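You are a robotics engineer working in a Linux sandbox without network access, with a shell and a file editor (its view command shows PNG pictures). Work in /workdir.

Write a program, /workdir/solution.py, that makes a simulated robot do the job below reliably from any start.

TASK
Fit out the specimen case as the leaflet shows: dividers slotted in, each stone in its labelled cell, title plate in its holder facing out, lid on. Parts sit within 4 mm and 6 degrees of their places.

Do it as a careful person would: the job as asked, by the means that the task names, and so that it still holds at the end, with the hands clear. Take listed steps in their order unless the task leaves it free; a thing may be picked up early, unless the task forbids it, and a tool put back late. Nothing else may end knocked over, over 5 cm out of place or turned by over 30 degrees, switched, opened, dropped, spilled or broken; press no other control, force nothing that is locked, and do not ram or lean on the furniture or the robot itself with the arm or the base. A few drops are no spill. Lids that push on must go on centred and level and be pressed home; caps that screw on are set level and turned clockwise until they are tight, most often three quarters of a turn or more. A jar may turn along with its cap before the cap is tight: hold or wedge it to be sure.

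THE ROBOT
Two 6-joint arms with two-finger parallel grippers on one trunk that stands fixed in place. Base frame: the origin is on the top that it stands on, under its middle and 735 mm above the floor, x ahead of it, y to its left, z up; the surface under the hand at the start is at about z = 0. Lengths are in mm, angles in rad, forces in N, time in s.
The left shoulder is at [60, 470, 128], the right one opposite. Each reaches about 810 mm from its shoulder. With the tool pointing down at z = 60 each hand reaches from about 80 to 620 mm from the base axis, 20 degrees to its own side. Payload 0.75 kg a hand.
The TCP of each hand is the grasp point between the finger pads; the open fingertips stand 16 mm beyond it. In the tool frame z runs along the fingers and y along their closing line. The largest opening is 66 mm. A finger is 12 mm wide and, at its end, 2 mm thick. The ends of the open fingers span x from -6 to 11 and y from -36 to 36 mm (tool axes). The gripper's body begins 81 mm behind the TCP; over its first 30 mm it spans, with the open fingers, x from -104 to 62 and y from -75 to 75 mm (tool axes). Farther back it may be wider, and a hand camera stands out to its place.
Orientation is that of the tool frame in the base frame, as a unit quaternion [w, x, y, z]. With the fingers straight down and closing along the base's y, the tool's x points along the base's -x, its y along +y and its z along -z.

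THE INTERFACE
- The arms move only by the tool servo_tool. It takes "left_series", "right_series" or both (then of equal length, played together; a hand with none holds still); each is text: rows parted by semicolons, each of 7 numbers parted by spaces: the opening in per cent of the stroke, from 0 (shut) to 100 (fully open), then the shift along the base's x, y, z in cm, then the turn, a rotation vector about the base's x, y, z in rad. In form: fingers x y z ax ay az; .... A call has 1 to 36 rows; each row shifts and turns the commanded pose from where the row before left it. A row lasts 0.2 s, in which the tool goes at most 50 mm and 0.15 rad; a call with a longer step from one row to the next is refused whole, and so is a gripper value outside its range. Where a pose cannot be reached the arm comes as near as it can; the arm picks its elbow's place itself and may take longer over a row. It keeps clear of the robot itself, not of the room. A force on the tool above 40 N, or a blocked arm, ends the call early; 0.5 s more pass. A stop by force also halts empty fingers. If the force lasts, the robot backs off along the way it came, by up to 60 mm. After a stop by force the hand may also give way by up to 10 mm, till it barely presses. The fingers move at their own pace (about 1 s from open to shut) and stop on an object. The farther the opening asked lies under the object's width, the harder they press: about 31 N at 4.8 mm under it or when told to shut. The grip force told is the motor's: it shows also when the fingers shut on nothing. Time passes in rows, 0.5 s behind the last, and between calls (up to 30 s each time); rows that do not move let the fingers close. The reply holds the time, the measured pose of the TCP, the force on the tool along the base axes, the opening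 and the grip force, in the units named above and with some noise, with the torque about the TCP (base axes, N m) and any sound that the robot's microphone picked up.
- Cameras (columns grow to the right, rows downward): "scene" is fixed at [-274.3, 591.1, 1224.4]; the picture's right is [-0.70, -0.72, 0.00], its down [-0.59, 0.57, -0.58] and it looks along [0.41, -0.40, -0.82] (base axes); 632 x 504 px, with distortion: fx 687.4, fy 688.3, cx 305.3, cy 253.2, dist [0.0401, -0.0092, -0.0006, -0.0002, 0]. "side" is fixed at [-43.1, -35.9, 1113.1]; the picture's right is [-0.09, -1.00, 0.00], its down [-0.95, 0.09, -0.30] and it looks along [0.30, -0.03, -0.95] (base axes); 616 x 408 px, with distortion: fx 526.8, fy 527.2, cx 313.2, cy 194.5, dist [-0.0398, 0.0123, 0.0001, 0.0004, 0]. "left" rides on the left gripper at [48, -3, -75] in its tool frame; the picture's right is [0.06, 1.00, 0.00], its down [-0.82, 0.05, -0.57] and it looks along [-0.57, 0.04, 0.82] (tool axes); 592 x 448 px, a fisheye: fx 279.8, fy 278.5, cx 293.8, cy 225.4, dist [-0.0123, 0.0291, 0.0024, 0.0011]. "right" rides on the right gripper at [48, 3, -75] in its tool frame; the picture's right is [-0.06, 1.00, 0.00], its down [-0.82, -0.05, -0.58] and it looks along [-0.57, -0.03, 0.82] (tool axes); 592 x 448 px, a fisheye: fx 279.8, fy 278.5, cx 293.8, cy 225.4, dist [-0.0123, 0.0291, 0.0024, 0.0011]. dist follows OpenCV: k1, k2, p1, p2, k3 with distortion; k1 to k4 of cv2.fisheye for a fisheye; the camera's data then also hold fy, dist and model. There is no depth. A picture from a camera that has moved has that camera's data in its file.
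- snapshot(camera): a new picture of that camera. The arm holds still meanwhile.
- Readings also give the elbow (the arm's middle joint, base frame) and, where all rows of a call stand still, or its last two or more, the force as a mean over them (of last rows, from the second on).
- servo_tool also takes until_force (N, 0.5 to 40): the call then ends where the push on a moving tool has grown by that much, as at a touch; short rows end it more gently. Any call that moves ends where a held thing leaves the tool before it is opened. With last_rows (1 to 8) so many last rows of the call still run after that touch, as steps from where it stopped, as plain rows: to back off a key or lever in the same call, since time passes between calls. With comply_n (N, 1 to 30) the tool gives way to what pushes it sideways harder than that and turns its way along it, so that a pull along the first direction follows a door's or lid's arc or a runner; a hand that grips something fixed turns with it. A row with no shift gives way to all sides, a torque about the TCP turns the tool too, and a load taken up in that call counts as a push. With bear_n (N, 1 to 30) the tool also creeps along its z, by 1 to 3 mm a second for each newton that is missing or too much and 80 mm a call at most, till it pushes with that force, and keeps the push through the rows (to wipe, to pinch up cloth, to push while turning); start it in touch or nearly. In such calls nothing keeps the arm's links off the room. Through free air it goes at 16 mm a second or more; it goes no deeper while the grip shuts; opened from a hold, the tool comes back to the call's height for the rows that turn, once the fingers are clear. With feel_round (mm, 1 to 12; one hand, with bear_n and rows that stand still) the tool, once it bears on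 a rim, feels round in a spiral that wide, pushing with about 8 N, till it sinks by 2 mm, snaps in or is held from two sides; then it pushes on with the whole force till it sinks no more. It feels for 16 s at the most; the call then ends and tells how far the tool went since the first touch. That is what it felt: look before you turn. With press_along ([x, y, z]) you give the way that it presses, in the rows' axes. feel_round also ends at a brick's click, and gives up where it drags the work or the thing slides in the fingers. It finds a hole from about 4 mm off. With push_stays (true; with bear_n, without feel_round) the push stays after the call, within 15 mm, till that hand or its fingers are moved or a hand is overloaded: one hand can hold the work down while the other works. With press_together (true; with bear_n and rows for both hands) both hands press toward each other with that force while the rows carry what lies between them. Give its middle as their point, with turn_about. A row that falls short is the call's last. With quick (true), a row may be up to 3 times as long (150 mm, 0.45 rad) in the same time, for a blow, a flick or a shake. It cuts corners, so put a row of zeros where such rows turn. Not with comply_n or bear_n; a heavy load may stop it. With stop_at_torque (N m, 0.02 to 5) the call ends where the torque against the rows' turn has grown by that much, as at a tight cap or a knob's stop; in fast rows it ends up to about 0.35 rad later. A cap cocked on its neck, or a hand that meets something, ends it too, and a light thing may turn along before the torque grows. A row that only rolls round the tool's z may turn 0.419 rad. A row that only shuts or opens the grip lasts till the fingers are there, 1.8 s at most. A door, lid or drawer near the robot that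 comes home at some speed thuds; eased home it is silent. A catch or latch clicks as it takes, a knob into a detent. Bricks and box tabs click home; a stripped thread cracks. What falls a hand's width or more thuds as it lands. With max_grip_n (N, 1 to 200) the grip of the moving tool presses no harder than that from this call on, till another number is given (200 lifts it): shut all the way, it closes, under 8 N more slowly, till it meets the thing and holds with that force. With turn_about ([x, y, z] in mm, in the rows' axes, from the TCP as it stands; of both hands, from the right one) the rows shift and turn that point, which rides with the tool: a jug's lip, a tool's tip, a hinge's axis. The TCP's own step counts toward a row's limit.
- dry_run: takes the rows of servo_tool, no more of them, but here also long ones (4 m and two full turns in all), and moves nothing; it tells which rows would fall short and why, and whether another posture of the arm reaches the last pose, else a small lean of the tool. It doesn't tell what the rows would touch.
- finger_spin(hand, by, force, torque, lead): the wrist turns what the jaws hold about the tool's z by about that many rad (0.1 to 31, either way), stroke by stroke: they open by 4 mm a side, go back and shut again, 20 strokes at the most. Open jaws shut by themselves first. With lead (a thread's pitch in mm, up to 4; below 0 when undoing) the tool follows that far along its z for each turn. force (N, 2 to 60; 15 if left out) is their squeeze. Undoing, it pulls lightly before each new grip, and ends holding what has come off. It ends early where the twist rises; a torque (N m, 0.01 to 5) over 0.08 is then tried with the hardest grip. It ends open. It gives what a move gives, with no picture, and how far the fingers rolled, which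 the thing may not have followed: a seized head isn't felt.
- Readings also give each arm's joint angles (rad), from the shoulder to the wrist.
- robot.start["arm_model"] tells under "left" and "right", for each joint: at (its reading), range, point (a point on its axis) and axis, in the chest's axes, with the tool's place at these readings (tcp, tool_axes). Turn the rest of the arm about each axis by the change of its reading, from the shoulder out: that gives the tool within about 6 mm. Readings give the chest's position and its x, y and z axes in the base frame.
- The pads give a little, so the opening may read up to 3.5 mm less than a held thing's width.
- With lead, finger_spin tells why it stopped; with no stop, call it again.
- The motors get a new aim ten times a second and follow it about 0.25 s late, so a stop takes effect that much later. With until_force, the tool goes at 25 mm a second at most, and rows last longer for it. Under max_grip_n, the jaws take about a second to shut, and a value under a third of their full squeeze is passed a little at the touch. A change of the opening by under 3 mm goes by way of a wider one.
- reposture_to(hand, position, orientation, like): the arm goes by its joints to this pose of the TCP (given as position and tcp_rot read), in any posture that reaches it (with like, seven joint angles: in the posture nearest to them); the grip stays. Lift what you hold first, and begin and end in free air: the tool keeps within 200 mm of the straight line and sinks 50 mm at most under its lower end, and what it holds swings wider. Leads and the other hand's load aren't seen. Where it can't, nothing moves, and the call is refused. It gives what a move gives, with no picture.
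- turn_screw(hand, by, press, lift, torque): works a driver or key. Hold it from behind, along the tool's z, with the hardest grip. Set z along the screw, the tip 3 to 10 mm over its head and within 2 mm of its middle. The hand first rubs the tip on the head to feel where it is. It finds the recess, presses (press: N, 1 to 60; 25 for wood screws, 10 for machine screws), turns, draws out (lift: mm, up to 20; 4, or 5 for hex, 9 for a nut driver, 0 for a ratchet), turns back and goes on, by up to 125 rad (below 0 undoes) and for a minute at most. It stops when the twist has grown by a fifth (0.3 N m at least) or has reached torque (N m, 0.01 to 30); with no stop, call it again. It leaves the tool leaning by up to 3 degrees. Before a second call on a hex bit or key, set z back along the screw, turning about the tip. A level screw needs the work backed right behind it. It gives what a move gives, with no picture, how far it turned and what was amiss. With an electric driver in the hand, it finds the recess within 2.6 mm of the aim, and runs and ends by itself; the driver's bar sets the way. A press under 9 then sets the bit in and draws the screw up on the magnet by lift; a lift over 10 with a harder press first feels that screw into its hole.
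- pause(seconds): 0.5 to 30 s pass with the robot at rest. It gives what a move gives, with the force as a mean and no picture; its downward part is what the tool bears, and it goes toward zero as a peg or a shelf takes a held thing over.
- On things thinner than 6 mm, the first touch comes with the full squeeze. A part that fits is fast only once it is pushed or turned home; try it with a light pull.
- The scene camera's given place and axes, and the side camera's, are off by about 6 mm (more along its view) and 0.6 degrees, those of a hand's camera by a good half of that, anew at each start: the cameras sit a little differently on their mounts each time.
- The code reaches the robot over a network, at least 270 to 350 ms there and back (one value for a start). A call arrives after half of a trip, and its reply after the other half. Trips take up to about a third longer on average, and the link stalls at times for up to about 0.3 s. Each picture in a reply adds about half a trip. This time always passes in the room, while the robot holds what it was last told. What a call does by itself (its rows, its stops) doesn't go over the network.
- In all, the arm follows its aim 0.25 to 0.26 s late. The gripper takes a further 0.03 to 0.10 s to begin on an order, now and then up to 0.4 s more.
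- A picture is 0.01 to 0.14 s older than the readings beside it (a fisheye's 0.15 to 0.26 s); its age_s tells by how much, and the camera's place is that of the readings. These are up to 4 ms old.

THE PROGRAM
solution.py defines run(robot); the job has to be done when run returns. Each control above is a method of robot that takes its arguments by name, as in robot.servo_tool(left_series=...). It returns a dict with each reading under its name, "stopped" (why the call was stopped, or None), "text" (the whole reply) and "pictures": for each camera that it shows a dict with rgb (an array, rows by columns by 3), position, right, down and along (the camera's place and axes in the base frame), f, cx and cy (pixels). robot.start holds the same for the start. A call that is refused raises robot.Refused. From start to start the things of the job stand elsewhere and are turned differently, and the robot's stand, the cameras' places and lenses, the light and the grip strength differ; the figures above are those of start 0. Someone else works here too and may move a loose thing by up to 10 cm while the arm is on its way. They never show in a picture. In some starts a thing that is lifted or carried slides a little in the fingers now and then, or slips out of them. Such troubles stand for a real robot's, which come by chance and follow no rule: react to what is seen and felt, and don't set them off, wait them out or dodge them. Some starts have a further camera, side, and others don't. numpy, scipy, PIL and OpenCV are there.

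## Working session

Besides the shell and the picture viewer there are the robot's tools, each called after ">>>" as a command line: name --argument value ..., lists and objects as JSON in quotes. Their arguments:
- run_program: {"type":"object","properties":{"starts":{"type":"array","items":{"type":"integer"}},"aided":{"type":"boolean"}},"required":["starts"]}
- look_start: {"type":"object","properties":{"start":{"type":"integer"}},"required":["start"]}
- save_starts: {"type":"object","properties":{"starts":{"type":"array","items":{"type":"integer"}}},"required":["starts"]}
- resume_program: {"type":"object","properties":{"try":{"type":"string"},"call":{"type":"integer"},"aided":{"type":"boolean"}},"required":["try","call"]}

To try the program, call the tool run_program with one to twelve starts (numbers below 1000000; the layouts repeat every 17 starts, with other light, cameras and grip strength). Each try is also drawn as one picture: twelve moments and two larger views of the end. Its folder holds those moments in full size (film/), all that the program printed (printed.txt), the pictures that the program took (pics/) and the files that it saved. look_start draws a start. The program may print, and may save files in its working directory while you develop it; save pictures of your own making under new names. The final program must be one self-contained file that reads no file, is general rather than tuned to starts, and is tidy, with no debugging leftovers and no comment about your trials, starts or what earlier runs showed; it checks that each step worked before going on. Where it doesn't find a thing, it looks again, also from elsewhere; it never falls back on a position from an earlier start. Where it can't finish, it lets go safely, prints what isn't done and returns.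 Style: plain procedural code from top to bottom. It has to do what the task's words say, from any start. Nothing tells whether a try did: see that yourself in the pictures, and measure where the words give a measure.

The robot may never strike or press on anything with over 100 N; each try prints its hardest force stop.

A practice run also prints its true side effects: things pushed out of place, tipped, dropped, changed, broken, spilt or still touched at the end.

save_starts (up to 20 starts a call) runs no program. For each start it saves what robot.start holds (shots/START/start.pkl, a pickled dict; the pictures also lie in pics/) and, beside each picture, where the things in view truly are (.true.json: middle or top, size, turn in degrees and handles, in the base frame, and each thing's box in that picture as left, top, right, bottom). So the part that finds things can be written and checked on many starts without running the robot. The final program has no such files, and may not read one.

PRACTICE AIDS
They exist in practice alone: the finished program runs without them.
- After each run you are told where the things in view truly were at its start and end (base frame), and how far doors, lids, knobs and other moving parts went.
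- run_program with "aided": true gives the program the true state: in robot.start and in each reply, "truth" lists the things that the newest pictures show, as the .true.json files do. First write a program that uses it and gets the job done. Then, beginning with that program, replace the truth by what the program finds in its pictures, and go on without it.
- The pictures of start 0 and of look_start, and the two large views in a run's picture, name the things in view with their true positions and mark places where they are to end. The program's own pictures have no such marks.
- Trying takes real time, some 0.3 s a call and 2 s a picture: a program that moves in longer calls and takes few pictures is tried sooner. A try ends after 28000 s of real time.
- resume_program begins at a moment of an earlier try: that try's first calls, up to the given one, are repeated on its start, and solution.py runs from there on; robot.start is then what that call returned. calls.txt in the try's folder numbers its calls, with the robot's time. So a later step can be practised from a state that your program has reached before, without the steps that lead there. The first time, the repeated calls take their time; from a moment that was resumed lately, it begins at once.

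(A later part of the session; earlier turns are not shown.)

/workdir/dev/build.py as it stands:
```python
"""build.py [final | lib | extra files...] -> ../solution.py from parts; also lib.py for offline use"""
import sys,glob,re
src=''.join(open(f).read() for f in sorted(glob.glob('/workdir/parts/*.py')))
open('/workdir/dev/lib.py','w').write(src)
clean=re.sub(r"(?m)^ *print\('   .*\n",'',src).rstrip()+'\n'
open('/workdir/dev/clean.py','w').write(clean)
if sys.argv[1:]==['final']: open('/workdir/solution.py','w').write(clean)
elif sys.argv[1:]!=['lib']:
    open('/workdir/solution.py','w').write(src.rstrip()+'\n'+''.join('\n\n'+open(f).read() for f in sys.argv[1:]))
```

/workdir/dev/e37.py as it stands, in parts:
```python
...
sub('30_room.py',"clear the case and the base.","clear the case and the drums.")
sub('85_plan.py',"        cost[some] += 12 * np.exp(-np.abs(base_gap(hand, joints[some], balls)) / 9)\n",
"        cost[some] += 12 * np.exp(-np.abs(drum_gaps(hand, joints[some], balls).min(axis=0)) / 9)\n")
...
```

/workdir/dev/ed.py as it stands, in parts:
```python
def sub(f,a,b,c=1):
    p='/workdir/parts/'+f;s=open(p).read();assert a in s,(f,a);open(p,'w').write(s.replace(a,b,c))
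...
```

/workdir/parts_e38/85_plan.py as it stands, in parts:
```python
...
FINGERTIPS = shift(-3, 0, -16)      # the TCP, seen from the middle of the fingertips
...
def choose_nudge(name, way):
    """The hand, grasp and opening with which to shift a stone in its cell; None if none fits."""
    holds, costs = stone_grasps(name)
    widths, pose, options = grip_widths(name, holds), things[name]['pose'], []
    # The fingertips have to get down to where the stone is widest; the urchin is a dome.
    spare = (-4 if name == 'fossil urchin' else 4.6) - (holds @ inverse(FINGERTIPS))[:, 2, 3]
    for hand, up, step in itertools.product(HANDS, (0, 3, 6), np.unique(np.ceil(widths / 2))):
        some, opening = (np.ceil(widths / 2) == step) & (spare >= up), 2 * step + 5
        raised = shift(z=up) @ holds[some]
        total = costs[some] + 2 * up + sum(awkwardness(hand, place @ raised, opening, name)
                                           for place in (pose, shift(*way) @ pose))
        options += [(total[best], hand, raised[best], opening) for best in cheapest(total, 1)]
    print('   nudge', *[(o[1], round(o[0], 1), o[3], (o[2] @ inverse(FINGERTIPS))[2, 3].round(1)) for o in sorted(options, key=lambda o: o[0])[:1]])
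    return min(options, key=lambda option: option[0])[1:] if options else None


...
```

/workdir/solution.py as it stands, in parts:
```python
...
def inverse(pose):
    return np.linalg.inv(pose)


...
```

```bash
cd /workdir/dev; cat > e39.py <<'EOF'
from ed import *
sub('85_plan.py','''    # The fingertips have to get down to where the stone is widest; the urchin is a dome.
    spare = (-4 if name == 'fossil urchin' else 4.6) - (holds @ inverse(FINGERTIPS))[:, 2, 3]
''','''    # The fingertips have to get down to the stone's flanks; a dome or a prism sheds them sooner.
    highest = {'fossil urchin': -4, 'quartz crystal': -2}.get(name, 4.6)
    spare = highest - (holds @ inverse(FINGERTIPS))[:, 2, 3]
''')
EOF
python e39.py; python build.py final; awk 'length>100' ../solution.py; python -m pyflakes ../solution.py 2>&1 | head; cd ..; python -c "import ast;ast.parse(open('solution.py').read())"; diff solution_021.py solution.py; sed -n 1,30p solution.py; cp -r parts parts_027; cp solution.py solution_027.py
```

```text
python3.13: No module named pyflakes
120a121
> nudged = []     # the name of a stone for each time that it was shifted in its cell
304c305,308
< FIXTURES = np.array([box((-56, 56), (-56, 56), (0, 70)), box((-30, 30), (-30, 30), (0, 1100))])
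---
> # The mast between the arms, with its collar and its foot.
> FIXTURES = np.array([(0, 0, top / 2, radius * np.cos(angle), radius * np.sin(angle), top / 2)
>                      for radius, top in ((30, 1100), (36, 120), (52, 58))
>                      for angle in np.radians(range(15, 90, 15))])
307c311,313
< BASE_RADIUS, BASE_TOP = 108.0, 84.0     # the robot keeps each hand this far off its own arm's base
---
> # The robot keeps a hand out of upright drums (x, y, radius, top) round its arm's base and the mast.
> DRUMS = {hand: np.array([(60, 470 * SIDE[hand], 108, 84), (0, 0, 52, 88), (0, 0, 33, 1100)])
>          for hand in HANDS}
357,358c363,364
< def base_gap(hand, joints, balls):
<     """For each row of joint angles, how near the hand comes to its own arm's base."""
---
> def drum_gaps(hand, joints, balls):
>     """For each of its drums and each row of joint angles, how near the hand comes to it."""
361,362c367,369
<     aside = np.sqrt((x - SHOULDER[hand][0, 3]) ** 2 + (y - SHOULDER[hand][1, 3]) ** 2)
<     return (distance_from(np.array([aside - BASE_RADIUS, z - BASE_TOP])) - balls[:, 3]).min(axis=1)
---
>     beyond = [np.array([np.sqrt((x - drum_x) ** 2 + (y - drum_y) ** 2) - radius, z - top])
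>               for drum_x, drum_y, radius, top in DRUMS[hand]]
>     return np.array([(distance_from(faces) - balls[:, 3]).min(axis=1) for faces in beyond])
369c376,377
<     room = np.minimum((middles[..., 2] - radii).min(axis=1) - floor, base_gap(hand, joints, balls))
---
>     room = (middles[..., 2] - radii).min(axis=1) - floor
>     room = np.minimum(room, drum_gaps(hand, joints, balls).min(axis=0))
465c473
<     """The tool pose above this one at which the hand and its load clear the case and the base."""
---
>     """The tool pose above this one at which the hand and its load clear the case and the drums."""
468,470c476,478
<     outward = tool[:2, 3] - SHOULDER[hand][:2, 3]
<     missing = max(35 - base_gap(hand, joints_for(hand, tool), balls)[0], 0)
<     return shift(*outward / length(outward) * missing) @ tool
---
>     gaps = drum_gaps(hand, joints_for(hand, tool), balls)[:, 0]
>     outward = tool[:2, 3] - DRUMS[hand][gaps.argmin(), :2]
>     return shift(*outward / length(outward) * max(35 - gaps.min(), 0)) @ tool
735a744,749
> # The quartz crystal is a six-sided prism with a point; these are its four upper edges.
> CRYSTAL_EDGES = (11.5, 0), (5.75, 10), (-5.75, 10), (-11.5, 0)
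> CRYSTAL = make_shape(
>     [(-7, 0, 0, 14.5, 5.75, 10)], edges(*[(-21.5, y, z) for y, z in CRYSTAL_EDGES], piece=4),
>     *[edges((-21.5, y, z), (7, y, z), (21.5, 0, 0), piece=5) for y, z in CRYSTAL_EDGES])
> 
1250c1264
<     return {'middle': middle, 'widths': np.ptp(hull[:, 0] @ rays[:24].T, axis=0),
---
>     return {'middle': middle, 'widths': widths_of(hull[:, 0]),
1287a1302,1324
> def widths_of(points):
>     """How wide a set of points is in each of 24 level directions."""
>     angles = np.arange(24) * np.pi / 24
>     return np.ptp(points[:, :2] @ [np.cos(angles), np.sin(angles)], axis=0)
> 
> 
> def cut_out(name, shot):
>     """Part a stone's own colours from those round it: its middle and its widths."""
>     (long, wide, _), middle = STONES[name][0], things[name]['pose'][:3, 3]
>     points = plan_points(shift(*middle), (64, 64), 0.5)
>     away = length(points - middle)
>     view = cv2.GaussianBlur(tones(shot, shift(*middle), (64, 64), 0.5)[0], (0, 0), 1)
>     image = np.uint8((128 + (view - view[away < 8].mean(axis=0)) * (220, 180, 75)).clip(0, 255))
>     mask = np.uint8(np.select([away < wide / 2 - 4, away < wide / 2, away < long / 2 + 5],
>                               [cv2.GC_FGD, cv2.GC_PR_FGD, cv2.GC_PR_BGD], cv2.GC_BGD))
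>     cv2.grabCut(image, mask, None, None, None, 3, cv2.GC_INIT_WITH_MASK)
>     inside = np.float32(points[cv2.morphologyEx(mask & 1, cv2.MORPH_OPEN, np.ones((5, 5))) > 0, :2])
>     centre = (inside.mean(axis=0) + cv2.minEnclosingCircle(inside)[0]) / 2
>     widths = widths_of(inside)
>     return {'middle': np.r_[centre, middle[2]],
>             'widths': np.minimum(widths - widths.min() + wide - 1, long + 1)}
> 
> 
1423a1461,1463
>         if name == 'leaflet':
>             # The search goes by its lower edge, which leaves open how far along that it stands.
>             poses = [pose @ shift(y=along) for pose in poses[:5] for along in range(-100, 101, 25)]
1465c1505
<     found = quality > 0.45
---
>     found = quality > (0.55 if name == 'leaflet' else 0.45)
1514a1555,1573
> def sight_stone(name, outline, shot):
>     """Enter a stone from a close picture, more exactly than its outline alone tells."""
>     note_stone(name, outline)
>     pose = things[name]['pose']
>     if name == 'quartz crystal':
>         starts = [pose @ way @ shift(along) for way in (np.eye(4), HALF_TURN) for along in (0, 5)]
>         pose, quality = max((fit(CRYSTAL, start, [shot], (3, 1.5, 0.3, 0.1, 0.1, 6), [name], 800)
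>                              for start in starts), key=lambda found: found[1])
>         if quality > 0.5:
>             widths = widths_of(apply(pose, CRYSTAL['edges'][:, :3])) + 1
>             return note_stone(name, outline | {'middle': pose[:3, 3], 'widths': widths})
>     if lies_in_case(name):
>         note_stone(name, outline | cut_out(name, shot))
> 
> 
> def lies_in_case(name):
>     return support_height(things[name]['pose'][None, :3, 3])[0] == CARD_HEIGHT
> 
> 
1518c1577
<     if name in STONES and support_height(pose[None, :3, 3])[0] == CARD_HEIGHT:
---
>     if name in STONES and lies_in_case(name):
1520c1579
<             return note_stone(name, outline)
---
>             return sight_stone(name, outline, shot)
1524c1583
<             return note_stone(name, outline)
---
>             return sight_stone(name, outline, shot)
1537a1597,1618
> def find_surroundings(shots):
>     """Enter the mat, and the shelf and the leaflet that stand beyond it."""
>     for height in (350, 300, None):
>         unseen = things.pop('unseen')
>         find_part('mat', shots)
>         if is_known('mat'):
>             find_part('leaflet', shots, things['mat']['pose'][:2, 3] + (240, 0), (160, 800))
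>         if is_known('leaflet') or height is None:
>             break
>         things['unseen'] = unseen
>         shots = shots + [shot for hand in HANDS for shot in survey(hand, height)]
>     if not is_known('mat'):
>         things['unseen'] = unseen
>         raise Trouble('the mat was not found')
>     mat = things['mat']['pose'] @ turn('z', np.pi * (things['mat']['pose'][0, 0] < 0))
>     note('shelf', mat)
>     if not is_known('leaflet'):
>         # The hands then keep off a wider leaflet that stands right at the edge of the mat.
>         wider = make_shape(LEAFLET['boxes'] * (1, 1, 1, 1, 1.3, 1), screens=[])
>         things['unseen'] = {'pose': mat @ shift(165, 0, -MAT_TOP), 'shape': wider}
> 
> 
1546d1626
<     unseen = things.pop('unseen')
1548,1552c1628
<     find_part('mat', shots)
<     if not is_known('mat'):
<         raise Trouble('the mat was not found')
<     find_part('leaflet', shots, things['mat']['pose'][:2, 3] + (270, 0), (304, 800))
<     note('shelf', things['mat']['pose'] @ turn('z', np.pi * (things['mat']['pose'][0, 0] < 0)))
---
>     find_surroundings(shots)
1557,1558d1632
<     if not is_known('leaflet'):
<         things['unseen'] = unseen
1559a1634,1635
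> 
> 
1637c1713
<         return shift(*cell + (RING_OFFSET / 2, 0, height / 2))
---
>         return shift(*cell + (0, 0, height / 2))
1674c1750
<         cost[some] += 12 * np.exp(-np.abs(base_gap(hand, joints[some], balls)) / 9)
---
>         cost[some] += 12 * np.exp(-np.abs(drum_gaps(hand, joints[some], balls).min(axis=0)) / 9)
1767a1844,1859
> def choose_nudge(name, way):
>     """The hand, grasp and opening with which to shift a stone in its cell; None if none fits."""
>     holds, costs = stone_grasps(name)
>     widths, pose, options = grip_widths(name, holds), things[name]['pose'], []
>     # The fingertips have to get down to the stone's flanks; a dome or a prism sheds them sooner.
>     highest = {'fossil urchin': -4, 'quartz crystal': -2}.get(name, 4.6)
>     spare = highest - (holds @ inverse(FINGERTIPS))[:, 2, 3]
>     for hand, up, step in itertools.product(HANDS, (0, 3, 6), np.unique(np.ceil(widths / 2))):
>         some, opening = (np.ceil(widths / 2) == step) & (spare >= up), 2 * step + 5
>         raised = shift(z=up) @ holds[some]
>         total = costs[some] + 2 * up + sum(awkwardness(hand, place @ raised, opening, name)
>                                            for place in (pose, shift(*way) @ pose))
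>         options += [(total[best], hand, raised[best], opening) for best in cheapest(total, 1)]
>     return min(options, key=lambda option: option[0])[1:] if options else None
> 
> 
1890d1981
<         hover(hand, things[name]['pose'] @ hold)
1892a1984
>             hover(hand, before @ hold)
1966a2059,2061
> IN_CELL = 24.0      # a stone that is this near to the middle of its cell lies within its walls
> 
> 
2029a2125,2138
> def leave_stone(hand, name):
>     """Let go of a stone in its cell, rise, and photograph it."""
>     arm = arms[hand]
>     let_go(hand, 8)
>     # Fingers that press against the walls of the cell would lift the case.
>     for _ in range(4):
>         if arm['width'] < arm['opening'] - 1.5:
>             set_opening(hand, arm['width'] - 1)
>             go(hand, shift(z=4) @ tool_pose(hand))
>             let_go(hand, 8)
>     rise(hand)
>     return seat_view(name, hand)
> 
> 
2033,2036c2142,2143
<     carry(hand, in_case(release), step=8)
<     let_go(hand, 8)
<     rise(hand)
<     return photograph(hand)
---
>     carry(hand, in_case(release), step=8, within=2.0)
>     return leave_stone(hand, name)
2085c2192
< def seat_view(name):
---
> def seat_view(name, hand=None):
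2088c2195
<     hand = nearest_hand(pose[:3, 3])
---
>     hand = hand or nearest_hand(pose[:3, 3])
2111c2218,2238
<         note_stone(name, outline)
---
>         sight_stone(name, outline, shot)
> 
> 
> def centre_stone(name):
>     """Slide a stone that lies in its cell, but off the middle, to that middle if there is room."""
>     while is_known(name) and nudged.count(name) < 3:
>         lie = inverse(things['case']['pose']) @ things[name]['pose']
>         way = (in_case(seat(name)) - in_case(lie))[:2, 3]
>         if not (3 < length(way) < IN_CELL and (nudge := choose_nudge(name, way))):
>             return
>         nudged.append(name)
>         hand, hold, opening = nudge
>         arms[hand]['opening'] = opening
>         hover(hand, in_case(lie) @ hold)
>         confirm('case', photograph(hand))
>         things[name]['pose'] = in_case(lie)
>         go(hand, in_case(lie, 20) @ hold, within=1.0)
>         go(hand, in_case(lie) @ hold, step=8)
>         take_hold(hand, name)
>         carry(hand, shift(*way, 1) @ in_case(lie), within=1.0)
>         sight_seat(name, leave_stone(hand, name))
2115a2243,2244
>     if name in STONES:
>         centre_stone(name)
2119c2248
<     if is_known(name) and (off < 24 if name in STONES else off < 3.5 and askew < 5.5):
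---
>     if is_known(name) and (off < IN_CELL if name in STONES else off < 3.5 and askew < 5.5):
2120a2250,2251
>         if off > 4:
>             print(f'{name}: it is left in its cell, {off:.1f} mm from the middle')
2174c2305
<     for _ in range(8):
---
>     for _ in range(10):
"""Fit out the specimen case: the dividers, the stones, the title plate and the lid.

The hand cameras first look over the table. The rings printed on the card in the case tell
how far the arms truly are from their readings; the parts are then found by their edges and
the stones by their colours and sizes. Each thing is looked at closely before it is gripped,
passed to the other hand if need be, put in, and counted as done only once a picture shows
it in its place. What has been moved or has slipped out is searched for and fetched again.

Lengths are in mm and angles in rad, unless degrees are named.
"""

import contextlib
import itertools

import cv2
import numpy as np
from scipy.optimize import least_squares, linear_sum_assignment
from scipy.spatial.transform import Rotation

cv2.setNumThreads(1)


class Trouble(Exception):
    """A step did not work out."""


class Lost(Trouble):
    """A thing was not found although the whole table has been searched."""
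```

```bash
cd /workdir; cmp solution.py solution_027.py && echo same; wc -l solution.py; ls
```

```text
same
2358 solution.py
__pycache__
dev
parts
parts_012
parts_015
parts_016
parts_017
parts_018
parts_021
parts_027
parts_e32
parts_e38
pics
runs
shots
solution.py
solution_021.py
solution_027.py
start0
v
```

>>> run_program --starts '[220,221,222,223,224,225,226,227,228,229]'

```text
start 220: the program ran to its end; ended at 1448 s after 548 calls; force stops 0; side effects: none; picture: runs/027_start220/film.png
truly, at the start (base frame, mm): specimen case middle [397.0, 50.0, 35.0], turned -90.0 degrees; short divider middle [520.0, -250.0, 22.0], turned -90.0 degrees; short divider middle [480.0, -250.0, 22.0], turned -90.0 degrees; short divider middle [440.0, -250.0, 22.0], turned -90.0 degrees; long divider middle [250.0, 345.0, 22.0], turned -90.0 degrees; long divider middle [305.0, 345.0, 22.0], turned -90.0 degrees; amethyst cluster middle [243.0, -308.0, 23.0], turned 163.0 degrees; pyrite cube middle [146.0, -355.0, 13.0], turned -160.0 degrees; malachite pebble middle [160.0, -260.0, 11.0], turned -145.0 degrees; quartz crystal middle [109.0, -33.0, 10.0], turned -121.0 degrees; jasper pebble middle [314.0, -397.0, 18.0], turned -117.0 degrees; fossil ammonite middle [253.0, 54.0, 17.0], turned -114.0 degrees; sodalite stone middle [378.0, -210.0, 22.0], turned -168.0 degrees; sulphur lump middle [208.0, -425.0, 13.0], turned -178.0 degrees; obsidian stone middle [119.0, -134.0, 11.0], turned 114.0 degrees; rose quartz middle [589.0, -273.0, 13.0], turned -8.0 degrees
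truly, at the end (base frame, mm): specimen case middle [397.0, 50.0, 35.0], turned -90.0 degrees; short divider middle [400.0, -12.0, 32.0], turned 0.0 degrees; short divider middle [400.0, 112.0, 32.0], turned 0.0 degrees; short divider middle [400.0, 50.0, 32.0], turned 180.0 degrees; long divider middle [369.0, 50.0, 32.0], turned -90.0 degrees; long divider middle [431.0, 50.0, 32.0], turned 90.0 degrees; amethyst cluster middle [462.0, 141.0, 33.0], turned -128.0 degrees; pyrite cube middle [462.0, 83.0, 32.0], turned 44.0 degrees; malachite pebble middle [461.0, 19.0, 30.0], turned 40.0 degrees; quartz crystal middle [462.0, -43.0, 29.0], turned -67.0 degrees; jasper pebble middle [400.0, 142.0, 31.0], turned -88.0 degrees; fossil ammonite middle [403.0, 82.0, 27.0], turned -83.0 degrees; sodalite stone middle [403.0, 17.0, 32.0], turned -154.0 degrees; sulphur lump middle [400.0, -42.0, 32.0], turned 98.0 degrees; obsidian stone middle [338.0, 144.0, 30.0], turned 92.0 degrees; rose quartz middle [339.0, 82.0, 32.0], turned 100.0 degrees
first long divider: the first long divider does not go into its slots
quartz crystal: the fingers did not close on the quartz crystal
The case is fitted out and closed.

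start 221: the program ran to its end; ended at 708 s after 252 calls; force stops 0; side effects: none; picture: runs/027_start221/film.png
truly, at the start (base frame, mm): specimen case middle [397.0, 0.0, 35.0], turned -90.0 degrees; short divider middle [520.0, -300.0, 22.0], turned -90.0 degrees; short divider middle [480.0, -300.0, 22.0], turned -90.0 degrees; short divider middle [440.0, -300.0, 22.0], turned -90.0 degrees; long divider middle [250.0, 295.0, 22.0], turned -90.0 degrees; long divider middle [305.0, 295.0, 22.0], turned -90.0 degrees; amethyst cluster middle [227.0, -268.0, 23.0], turned -27.0 degrees; pyrite cube middle [429.0, -516.0, 13.0], turned -108.0 degrees; malachite pebble middle [393.0, -181.0, 20.0], turned 89.0 degrees; quartz crystal middle [171.0, -3.0, 10.0], turned -169.0 degrees; jasper pebble middle [296.0, -396.0, 21.0], turned -148.0 degrees; fossil ammonite middle [242.0, -517.0, 8.0], turned -178.0 degrees; sodalite stone middle [378.0, -260.0, 22.0], turned -168.0 degrees; sulphur lump middle [235.0, 1.0, 22.0], turned -3.0 degrees; obsidian stone middle [130.0, -205.0, 11.0], turned -28.0 degrees; rose quartz middle [115.0, -343.0, 13.0], turned 49.0 degrees
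truly, at the end (base frame, mm): specimen case middle [396.0, -32.0, 35.0], turned -62.0 degrees; short divider middle [428.0, -85.0, 32.0], turned 28.0 degrees; short divider middle [399.0, -30.0, 32.0], turned 28.0 degrees; short divider middle [370.0, 24.0, 32.0], turned 28.0 degrees; long divider middle [426.0, -16.0, 32.0], turned 118.0 degrees; long divider middle [372.0, -45.0, 32.0], turned -62.0 degrees; amethyst cluster middle [409.0, 84.0, 33.0], turned 77.0 degrees; pyrite cube middle [441.0, 42.0, 32.0], turned 73.0 degrees; malachite pebble middle [407.0, -194.0, 20.0], turned 39.0 degrees; quartz crystal middle [171.0, -3.0, 10.0], turned -169.0 degrees; jasper pebble middle [296.0, -396.0, 21.0], turned -148.0 degrees; fossil ammonite middle [242.0, -517.0, 8.0], turned -178.0 degrees; sodalite stone middle [378.0, -260.0, 22.0], turned -168.0 degrees; sulphur lump middle [235.0, 1.0, 22.0], turned -3.0 degrees; obsidian stone middle [130.0, -205.0, 11.0], turned -28.0 degrees; rose quartz middle [115.0, -343.0, 13.0], turned 49.0 degrees
pyrite: the case is not where it was
pyrite: no hand can get hold of the pyrite
pyrite: the left arm cannot reach that far
pyrite: the left arm cannot reach that far
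pyrite: the left arm cannot reach that far
pyrite: the left arm cannot reach that far
pyrite: the left arm cannot reach that far
pyrite: the left arm cannot reach that far
pyrite: the left arm cannot reach that far
pyrite: the left arm cannot reach that far
malachite: the left arm cannot reach that far
malachite: the left arm cannot reach that far
malachite: the left arm cannot reach that far
malachite: the left arm cannot reach that far
malachite: the left arm cannot reach that far
malachite: the left arm cannot reach that far
malachite: the left arm cannot reach that far
malachite: the left arm cannot reach that far
malachite: the left arm cannot reach that far
malachite: the left arm cannot reach that far
quartz crystal: the left arm cannot reach that far
quartz crystal: the left arm cannot reach that far
quartz crystal: the left arm cannot reach that far
quartz crystal: the left arm cannot reach that far
quartz crystal: the left arm cannot reach that far
quartz crystal: the left arm cannot reach that far
quartz crystal: the left arm cannot reach that far
quartz crystal: the left arm cannot reach that far
quartz crystal: the left arm cannot reach that far
quartz crystal: the left arm cannot reach that far
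jasper: the left arm cannot reach that far
jasper: the left arm cannot reach that far
jasper: the left arm cannot reach that far
jasper: the left arm cannot reach that far
jasper: the left arm cannot reach that far
jasper: the left arm cannot reach that far
jasper: the left arm cannot reach that far
jasper: the left arm cannot reach that far
jasper: the left arm cannot reach that far
jasper: the left arm cannot reach that far
ammonite: the left arm cannot reach that far
ammonite: the left arm cannot reach that far
ammonite: the left arm cannot reach that far
ammonite: the left arm cannot reach that far
ammonite: the left arm cannot reach that far
ammonite: the left arm cannot reach that far
ammonite: the left arm cannot reach that far
ammonite: the left arm cannot reach that far
ammonite: the left arm cannot reach that far
ammonite: the left arm cannot reach that far
Not in place: pyrite, malachite, quartz crystal, jasper, ammonite, sodalite, sulphur, obsidian, rose quartz, fossil urchin, carnelian, title plate, lid

start 222: the program ran to its end; ended at 1362 s after 501 calls; force stops 0; side effects: none; picture: runs/027_start222/film.png
truly, at the start (base frame, mm): specimen case middle [397.0, 50.0, 35.0], turned -90.0 degrees; short divider middle [520.0, -250.0, 22.0], turned -90.0 degrees; short divider middle [480.0, -250.0, 22.0], turned -90.0 degrees; short divider middle [440.0, -250.0, 22.0], turned -90.0 degrees; long divider middle [250.0, 345.0, 22.0], turned -90.0 degrees; long divider middle [305.0, 345.0, 22.0], turned -90.0 degrees; amethyst cluster middle [573.0, -294.0, 14.0], turned 139.0 degrees; pyrite cube middle [306.0, -255.0, 22.0], turned -120.0 degrees; malachite pebble middle [179.0, 126.0, 10.0], turned 82.0 degrees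; quartz crystal middle [263.0, -443.0, 10.0], turned 85.0 degrees; jasper pebble middle [364.0, -307.0, 21.0], turned -89.0 degrees; fossil ammonite middle [147.0, -172.0, 8.0], turned 36.0 degrees; sodalite stone middle [378.0, -210.0, 22.0], turned -168.0 degrees; sulphur lump middle [275.0, -121.0, 22.0], turned -79.0 degrees; obsidian stone middle [280.0, -200.0, 20.0], turned -75.0 degrees; rose quartz middle [90.0, -306.0, 13.0], turned -56.0 degrees
truly, at the end (base frame, mm): specimen case middle [397.0, 50.0, 35.0], turned -90.0 degrees; short divider middle [400.0, -12.0, 32.0], turned 0.0 degrees; short divider middle [400.0, 112.0, 32.0], turned 0.0 degrees; short divider middle [400.0, 50.0, 32.0], turned -180.0 degrees; long divider middle [431.0, 50.0, 32.0], turned 90.0 degrees; long divider middle [369.0, 50.0, 32.0], turned -90.0 degrees; amethyst cluster middle [464.0, 146.0, 33.0], turned 30.0 degrees; pyrite cube middle [462.0, 81.0, 32.0], turned -2.0 degrees; malachite pebble middle [463.0, 18.0, 29.0], turned 143.0 degrees; quartz crystal middle [464.0, -43.0, 29.0], turned -114.0 degrees; jasper pebble middle [400.0, 144.0, 31.0], turned -89.0 degrees; fossil ammonite middle [401.0, 80.0, 27.0], turned 106.0 degrees; sodalite stone middle [400.0, 19.0, 32.0], turned -155.0 degrees; sulphur lump middle [400.0, -43.0, 32.0], turned -79.0 degrees; obsidian stone middle [339.0, 144.0, 30.0], turned -83.0 degrees; rose quartz middle [339.0, 83.0, 32.0], turned 127.0 degrees
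The case is fitted out and closed.

start 223: the program ran to its end; ended at 1586 s after 625 calls; force stops 0; side effects: none; picture: runs/027_start223/film.png
truly, at the start (base frame, mm): specimen case middle [397.0, 50.0, 35.0], turned -90.0 degrees; short divider middle [520.0, -250.0, 22.0], turned -90.0 degrees; short divider middle [480.0, -250.0, 22.0], turned -90.0 degrees; short divider middle [440.0, -250.0, 22.0], turned -90.0 degrees; long divider middle [250.0, 345.0, 22.0], turned -90.0 degrees; long divider middle [305.0, 345.0, 22.0], turned -90.0 degrees; amethyst cluster middle [408.0, -428.0, 14.0], turned 49.0 degrees; pyrite cube middle [348.0, -481.0, 13.0], turned -102.0 degrees; malachite pebble middle [624.0, -264.0, 11.0], turned -7.0 degrees; quartz crystal middle [337.0, -278.0, 19.0], turned -93.0 degrees; jasper pebble middle [478.0, -384.0, 21.0], turned -157.0 degrees; fossil ammonite middle [247.0, 178.0, 17.0], turned 97.0 degrees; sodalite stone middle [378.0, -210.0, 22.0], turned -168.0 degrees; sulphur lump middle [233.0, -441.0, 13.0], turned 22.0 degrees; obsidian stone middle [144.0, -53.0, 11.0], turned -156.0 degrees; rose quartz middle [164.0, -369.0, 13.0], turned -42.0 degrees
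truly, at the end (base frame, mm): specimen case middle [397.0, 50.0, 35.0], turned -90.0 degrees; short divider middle [400.0, -12.0, 32.0], turned 0.0 degrees; short divider middle [401.0, 112.0, 32.0], turned 0.0 degrees; short divider middle [401.0, 49.0, 32.0], turned 180.0 degrees; long divider middle [431.0, 50.0, 32.0], turned 90.0 degrees; long divider middle [369.0, 50.0, 32.0], turned -90.0 degrees; amethyst cluster middle [464.0, 143.0, 33.0], turned 37.0 degrees; pyrite cube middle [462.0, 81.0, 32.0], turned 41.0 degrees; malachite pebble middle [462.0, 19.0, 30.0], turned 44.0 degrees; quartz crystal middle [461.0, -45.0, 29.0], turned -112.0 degrees; jasper pebble middle [401.0, 145.0, 31.0], turned -95.0 degrees; fossil ammonite middle [399.0, 81.0, 27.0], turned 70.0 degrees; sodalite stone middle [402.0, 18.0, 32.0], turned -154.0 degrees; sulphur lump middle [401.0, -43.0, 32.0], turned -84.0 degrees; obsidian stone middle [337.0, 144.0, 30.0], turned 144.0 degrees; rose quartz middle [340.0, 83.0, 32.0], turned -163.0 degrees
amethyst: the amethyst has slipped out of the fingers
amethyst: the amethyst has slipped out of the fingers
amethyst: the amethyst has slipped out of the fingers
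malachite: the fingers did not close on the malachite
jasper: the jasper has slipped out of the fingers
The case is fitted out and closed.

start 224: the program ran to its end; ended at 1192 s after 455 calls; force stops 0; side effects: none; picture: runs/027_start224/film.png
truly, at the start (base frame, mm): specimen case middle [402.0, -115.0, 35.0], turned -4.0 degrees; short divider middle [520.0, -350.0, 22.0], turned -90.0 degrees; short divider middle [480.0, -350.0, 22.0], turned -90.0 degrees; short divider middle [440.0, -350.0, 22.0], turned -90.0 degrees; long divider middle [250.0, 245.0, 22.0], turned -90.0 degrees; long divider middle [305.0, 245.0, 22.0], turned -90.0 degrees; amethyst cluster middle [179.0, -185.0, 14.0], turned -31.0 degrees; pyrite cube middle [207.0, -448.0, 17.0], turned -119.0 degrees; malachite pebble middle [150.0, -114.0, 11.0], turned -108.0 degrees; quartz crystal middle [164.0, 49.0, 10.0], turned -40.0 degrees; jasper pebble middle [389.0, -412.0, 21.0], turned -149.0 degrees; fossil ammonite middle [214.0, -380.0, 15.0], turned -111.0 degrees; sodalite stone middle [159.0, -334.0, 13.0], turned -92.0 degrees; sulphur lump middle [579.0, -376.0, 13.0], turned -62.0 degrees; obsidian stone middle [366.0, -538.0, 11.0], turned 165.0 degrees; rose quartz middle [392.0, -266.0, 22.0], turned 72.0 degrees
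truly, at the end (base frame, mm): specimen case middle [402.0, -114.0, 35.0], turned -4.0 degrees; short divider middle [464.0, -115.0, 32.0], turned -94.0 degrees; short divider middle [340.0, -107.0, 32.0], turned -94.0 degrees; short divider middle [402.0, -112.0, 32.0], turned -94.0 degrees; long divider middle [404.0, -80.0, 32.0], turned 176.0 degrees; long divider middle [400.0, -142.0, 32.0], turned 176.0 degrees; amethyst cluster middle [316.0, -44.0, 33.0], turned -41.0 degrees; pyrite cube middle [371.0, -48.0, 32.0], turned 180.0 degrees; malachite pebble middle [437.0, -52.0, 30.0], turned 84.0 degrees; quartz crystal middle [499.0, -54.0, 29.0], turned 39.0 degrees; jasper pebble middle [309.0, -106.0, 31.0], turned 177.0 degrees; fossil ammonite middle [372.0, -110.0, 27.0], turned -100.0 degrees; sodalite stone middle [434.0, -113.0, 32.0], turned -108.0 degrees; sulphur lump middle [495.0, -118.0, 32.0], turned -156.0 degrees; obsidian stone middle [306.0, -166.0, 30.0], turned -178.0 degrees; rose quartz middle [369.0, -171.0, 32.0], turned 100.0 degrees
first long divider: the first long divider does not go into its slots
sodalite: the sodalite is not where it was
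The case is fitted out and closed.

start 225: the program ran to its end; ended at 1493 s after 571 calls; force stops 0; side effects: none; picture: runs/027_start225/film.png
truly, at the start (base frame, mm): specimen case middle [397.0, 50.0, 35.0], turned -90.0 degrees; short divider middle [520.0, -250.0, 22.0], turned -90.0 degrees; short divider middle [480.0, -250.0, 22.0], turned -90.0 degrees; short divider middle [440.0, -250.0, 22.0], turned -90.0 degrees; long divider middle [250.0, 345.0, 22.0], turned -90.0 degrees; long divider middle [305.0, 345.0, 22.0], turned -90.0 degrees; amethyst cluster middle [633.0, -200.0, 14.0], turned 72.0 degrees; pyrite cube middle [128.0, -193.0, 13.0], turned 16.0 degrees; malachite pebble middle [681.0, -307.0, 11.0], turned -127.0 degrees; quartz crystal middle [130.0, -118.0, 10.0], turned -122.0 degrees; jasper pebble middle [388.0, -300.0, 21.0], turned -34.0 degrees; fossil ammonite middle [289.0, -134.0, 17.0], turned 26.0 degrees; sodalite stone middle [378.0, -210.0, 22.0], turned -168.0 degrees; sulphur lump middle [244.0, 75.0, 22.0], turned -91.0 degrees; obsidian stone middle [637.0, -251.0, 11.0], turned 2.0 degrees; rose quartz middle [390.0, -469.0, 13.0], turned -140.0 degrees
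truly, at the end (base frame, mm): specimen case middle [396.0, 49.0, 35.0], turned -90.0 degrees; short divider middle [399.0, -13.0, 32.0], turned 0.0 degrees; short divider middle [399.0, 111.0, 32.0], turned 0.0 degrees; short divider middle [399.0, 49.0, 32.0], turned -180.0 degrees; long divider middle [368.0, 49.0, 32.0], turned -90.0 degrees; long divider middle [430.0, 49.0, 32.0], turned 90.0 degrees; amethyst cluster middle [464.0, 142.0, 33.0], turned -113.0 degrees; pyrite cube middle [459.0, 81.0, 32.0], turned 91.0 degrees; malachite pebble middle [462.0, 18.0, 30.0], turned -135.0 degrees; quartz crystal middle [463.0, -42.0, 29.0], turned -113.0 degrees; jasper pebble middle [400.0, 141.0, 31.0], turned -96.0 degrees; fossil ammonite middle [400.0, 81.0, 27.0], turned 86.0 degrees; sodalite stone middle [401.0, 17.0, 32.0], turned -155.0 degrees; sulphur lump middle [399.0, -45.0, 32.0], turned -87.0 degrees; obsidian stone middle [339.0, 141.0, 30.0], turned 144.0 degrees; rose quartz middle [338.0, 80.0, 32.0], turned -6.0 degrees
first long divider: the first long divider does not go into its slots
fossil urchin: it is left in its cell, 5.2 mm from the middle
The case is fitted out and closed.

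start 226: the program ran to its end; ended at 1317 s after 497 calls; force stops 0; side effects: none; picture: runs/027_start226/film.png
truly, at the start (base frame, mm): specimen case middle [397.0, 50.0, 35.0], turned -90.0 degrees; short divider middle [520.0, -250.0, 22.0], turned -90.0 degrees; short divider middle [480.0, -250.0, 22.0], turned -90.0 degrees; short divider middle [440.0, -250.0, 22.0], turned -90.0 degrees; long divider middle [250.0, 345.0, 22.0], turned -90.0 degrees; long divider middle [305.0, 345.0, 22.0], turned -90.0 degrees; amethyst cluster middle [575.0, -239.0, 14.0], turned -102.0 degrees; pyrite cube middle [170.0, -68.0, 13.0], turned 124.0 degrees; malachite pebble middle [77.0, -312.0, 11.0], turned 97.0 degrees; quartz crystal middle [254.0, -333.0, 19.0], turned 162.0 degrees; jasper pebble middle [340.0, -461.0, 12.0], turned -114.0 degrees; fossil ammonite middle [170.0, 204.0, 8.0], turned -80.0 degrees; sodalite stone middle [40.0, -216.0, 13.0], turned 100.0 degrees; sulphur lump middle [354.0, -146.0, 22.0], turned -169.0 degrees; obsidian stone middle [417.0, -445.0, 11.0], turned 75.0 degrees; rose quartz middle [146.0, -188.0, 13.0], turned -146.0 degrees
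truly, at the end (base frame, mm): specimen case middle [396.0, 50.0, 35.0], turned -90.0 degrees; short divider middle [400.0, -12.0, 32.0], turned 0.0 degrees; short divider middle [400.0, 112.0, 32.0], turned 0.0 degrees; short divider middle [400.0, 50.0, 32.0], turned -180.0 degrees; long divider middle [431.0, 50.0, 32.0], turned 90.0 degrees; long divider middle [369.0, 50.0, 32.0], turned -90.0 degrees; amethyst cluster middle [461.0, 145.0, 33.0], turned 51.0 degrees; pyrite cube middle [460.0, 79.0, 32.0], turned -179.0 degrees; malachite pebble middle [463.0, 20.0, 30.0], turned 179.0 degrees; quartz crystal middle [462.0, -44.0, 29.0], turned -177.0 degrees; jasper pebble middle [400.0, 143.0, 31.0], turned -92.0 degrees; fossil ammonite middle [400.0, 80.0, 27.0], turned -44.0 degrees; sodalite stone middle [399.0, 21.0, 32.0], turned 27.0 degrees; sulphur lump middle [399.0, -43.0, 32.0], turned 100.0 degrees; obsidian stone middle [338.0, 141.0, 30.0], turned 144.0 degrees; rose quartz middle [336.0, 81.0, 32.0], turned -160.0 degrees
The case is fitted out and closed.

start 227: the program ran to its end; ended at 1307 s after 496 calls; force stops 0; side effects: none; picture: runs/027_start227/film.png
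truly, at the start (base frame, mm): specimen case middle [353.0, 90.0, 35.0], turned -5.0 degrees; short divider middle [470.0, -250.0, 22.0], turned -90.0 degrees; short divider middle [430.0, -250.0, 22.0], turned -90.0 degrees; short divider middle [390.0, -250.0, 22.0], turned -90.0 degrees; long divider middle [200.0, 345.0, 22.0], turned -90.0 degrees; long divider middle [255.0, 345.0, 22.0], turned -90.0 degrees; amethyst cluster middle [256.0, -66.0, 23.0], turned -161.0 degrees; pyrite cube middle [324.0, -144.0, 22.0], turned 43.0 degrees; malachite pebble middle [105.0, 65.0, 11.0], turned -10.0 degrees; quartz crystal middle [265.0, -437.0, 10.0], turned 156.0 degrees; jasper pebble middle [404.0, -92.0, 21.0], turned -1.0 degrees; fossil ammonite middle [195.0, -206.0, 17.0], turned 122.0 degrees; sodalite stone middle [328.0, -210.0, 22.0], turned -168.0 degrees; sulphur lump middle [66.0, 159.0, 13.0], turned -162.0 degrees; obsidian stone middle [175.0, 43.0, 20.0], turned -22.0 degrees; rose quartz middle [127.0, -325.0, 13.0], turned 151.0 degrees
truly, at the end (base frame, mm): specimen case middle [353.0, 90.0, 35.0], turned -5.0 degrees; short divider middle [354.0, 93.0, 32.0], turned -95.0 degrees; short divider middle [415.0, 88.0, 32.0], turned -95.0 degrees; short divider middle [292.0, 98.0, 32.0], turned -95.0 degrees; long divider middle [351.0, 62.0, 32.0], turned 175.0 degrees; long divider middle [356.0, 124.0, 32.0], turned -5.0 degrees; amethyst cluster middle [266.0, 162.0, 33.0], turned 136.0 degrees; pyrite cube middle [327.0, 161.0, 32.0], turned 85.0 degrees; malachite pebble middle [390.0, 151.0, 30.0], turned 89.0 degrees; quartz crystal middle [451.0, 148.0, 29.0], turned -94.0 degrees; jasper pebble middle [260.0, 101.0,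 31.0], turned 121.0 degrees; fossil ammonite middle [323.0, 95.0, 27.0], turned -11.0 degrees; sodalite stone middle [384.0, 91.0, 32.0], turned 66.0 degrees; sulphur lump middle [444.0, 85.0, 32.0], turned -176.0 degrees; obsidian stone middle [256.0, 39.0, 30.0], turned -133.0 degrees; rose quartz middle [318.0, 33.0, 32.0], turned 3.0 degrees
carnelian: the carnelian has slipped out of the fingers
The case is fitted out and closed.

start 228: the program ran to its end; ended at 1474 s after 573 calls; force stops 0; side effects: none; picture: runs/027_start228/film.png
truly, at the start (base frame, mm): specimen case middle [397.0, 50.0, 35.0], turned -90.0 degrees; short divider middle [520.0, -250.0, 22.0], turned -90.0 degrees; short divider middle [480.0, -250.0, 22.0], turned -90.0 degrees; short divider middle [440.0, -250.0, 22.0], turned -90.0 degrees; long divider middle [250.0, 345.0, 22.0], turned -90.0 degrees; long divider middle [305.0, 345.0, 22.0], turned -90.0 degrees; amethyst cluster middle [385.0, -352.0, 23.0], turned -45.0 degrees; pyrite cube middle [195.0, -357.0, 12.0], turned -78.0 degrees; malachite pebble middle [591.0, -234.0, 11.0], turned -146.0 degrees; quartz crystal middle [201.0, -54.0, 10.0], turned 107.0 degrees; jasper pebble middle [364.0, -275.0, 21.0], turned 128.0 degrees; fossil ammonite middle [350.0, -143.0, 17.0], turned 144.0 degrees; sodalite stone middle [169.0, 12.0, 13.0], turned -153.0 degrees; sulphur lump middle [266.0, -335.0, 22.0], turned -154.0 degrees; obsidian stone middle [341.0, -463.0, 11.0], turned 111.0 degrees; rose quartz middle [411.0, -468.0, 13.0], turned -151.0 degrees
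truly, at the end (base frame, mm): specimen case middle [397.0, 50.0, 35.0], turned -90.0 degrees; short divider middle [400.0, -12.0, 32.0], turned 0.0 degrees; short divider middle [400.0, 112.0, 32.0], turned -180.0 degrees; short divider middle [400.0, 50.0, 32.0], turned 180.0 degrees; long divider middle [431.0, 50.0, 32.0], turned -90.0 degrees; long divider middle [369.0, 50.0, 32.0], turned -90.0 degrees; amethyst cluster middle [464.0, 143.0, 33.0], turned 41.0 degrees; pyrite cube middle [468.0, 91.0, 32.0], turned -42.0 degrees; malachite pebble middle [462.0, 19.0, 30.0], turned -138.0 degrees; quartz crystal middle [465.0, -44.0, 29.0], turned -112.0 degrees; jasper pebble middle [401.0, 142.0, 31.0], turned 90.0 degrees; fossil ammonite middle [399.0, 81.0, 27.0], turned -172.0 degrees; sodalite stone middle [402.0, 19.0, 32.0], turned -108.0 degrees; sulphur lump middle [401.0, -44.0, 32.0], turned -81.0 degrees; obsidian stone middle [340.0, 143.0, 30.0], turned 140.0 degrees; rose quartz middle [340.0, 81.0, 32.0], turned 117.0 degrees
pyrite: the pyrite has slipped out of the fingers
pyrite: it is left in its cell, 14.7 mm from the middle
fossil urchin: the fossil urchin has slipped out of the fingers
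The case is fitted out and closed.

start 229: the program ran to its end; ended at 1436 s after 584 calls; force stops 0; side effects: none; picture: runs/027_start229/film.png
truly, at the start (base frame, mm): specimen case middle [397.0, -50.0, 35.0], turned -90.0 degrees; short divider middle [520.0, -350.0, 22.0], turned -90.0 degrees; short divider middle [480.0, -350.0, 22.0], turned -90.0 degrees; short divider middle [440.0, -350.0, 22.0], turned -90.0 degrees; long divider middle [250.0, 245.0, 22.0], turned -90.0 degrees; long divider middle [305.0, 245.0, 22.0], turned -90.0 degrees; amethyst cluster middle [137.0, -112.0, 14.0], turned -102.0 degrees; pyrite cube middle [446.0, -228.0, 22.0], turned -86.0 degrees; malachite pebble middle [100.0, -282.0, 11.0], turned -83.0 degrees; quartz crystal middle [206.0, -271.0, 10.0], turned -95.0 degrees; jasper pebble middle [231.0, -547.0, 12.0], turned -37.0 degrees; fossil ammonite middle [161.0, -187.0, 8.0], turned -60.0 degrees; sodalite stone middle [378.0, -310.0, 22.0], turned -168.0 degrees; sulphur lump middle [248.0, -11.0, 22.0], turned -172.0 degrees; obsidian stone middle [399.0, -378.0, 20.0], turned 32.0 degrees; rose quartz middle [676.0, -310.0, 13.0], turned 4.0 degrees
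truly, at the end (base frame, mm): specimen case middle [398.0, -50.0, 35.0], turned -90.0 degrees; short divider middle [401.0, -112.0, 32.0], turned 0.0 degrees; short divider middle [401.0, 12.0, 32.0], turned 0.0 degrees; short divider middle [401.0, -50.0, 32.0], turned 0.0 degrees; long divider middle [432.0, -50.0, 32.0], turned 90.0 degrees; long divider middle [370.0, -50.0, 32.0], turned 90.0 degrees; amethyst cluster middle [466.0, 41.0, 33.0], turned -64.0 degrees; pyrite cube middle [461.0, -22.0, 32.0], turned -135.0 degrees; malachite pebble middle [462.0, -82.0, 30.0], turned -1.0 degrees; quartz crystal middle [464.0, -145.0, 29.0], turned -135.0 degrees; jasper pebble middle [400.0, 42.0, 31.0], turned -90.0 degrees; fossil ammonite middle [401.0, -19.0, 27.0], turned -157.0 degrees; sodalite stone middle [402.0, -81.0, 32.0], turned -108.0 degrees; sulphur lump middle [402.0, -142.0, 32.0], turned 94.0 degrees; obsidian stone middle [342.0, 43.0, 30.0], turned 29.0 degrees; rose quartz middle [340.0, -21.0, 32.0], turned 110.0 degrees
first long divider: the first long divider does not go into its slots
first long divider: the first long divider does not go into its slots
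first long divider: the first long divider does not go into its slots
second long divider: the second long divider does not go into its slots
second long divider: the second long divider does not go into its slots
title plate: the title plate is not seen in its place
title plate: no hand can get hold of the title plate
title plate: no hand can get hold of the title plate
title plate: no hand can get hold of the title plate
title plate: no hand can get hold of the title plate
title plate: no hand can get hold of the title plate
title plate: no hand can get hold of the title plate
title plate: no hand can get hold of the title plate
title plate: no hand can get hold of the title plate
title plate: no hand can get hold of the title plate
title plate: no hand can get hold of the title plate
title plate: no hand can get hold of the title plate
title plate: no hand can get hold of the title plate
title plate: no hand can get hold of the title plate
title plate: no hand can get hold of the title plate
title plate: no hand can get hold of the title plate
title plate: no hand can get hold of the title plate
title plate: no hand can get hold of the title plate
title plate: no hand can get hold of the title plate
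title plate: no hand can get hold of the title plate
Not in place: title plate
```

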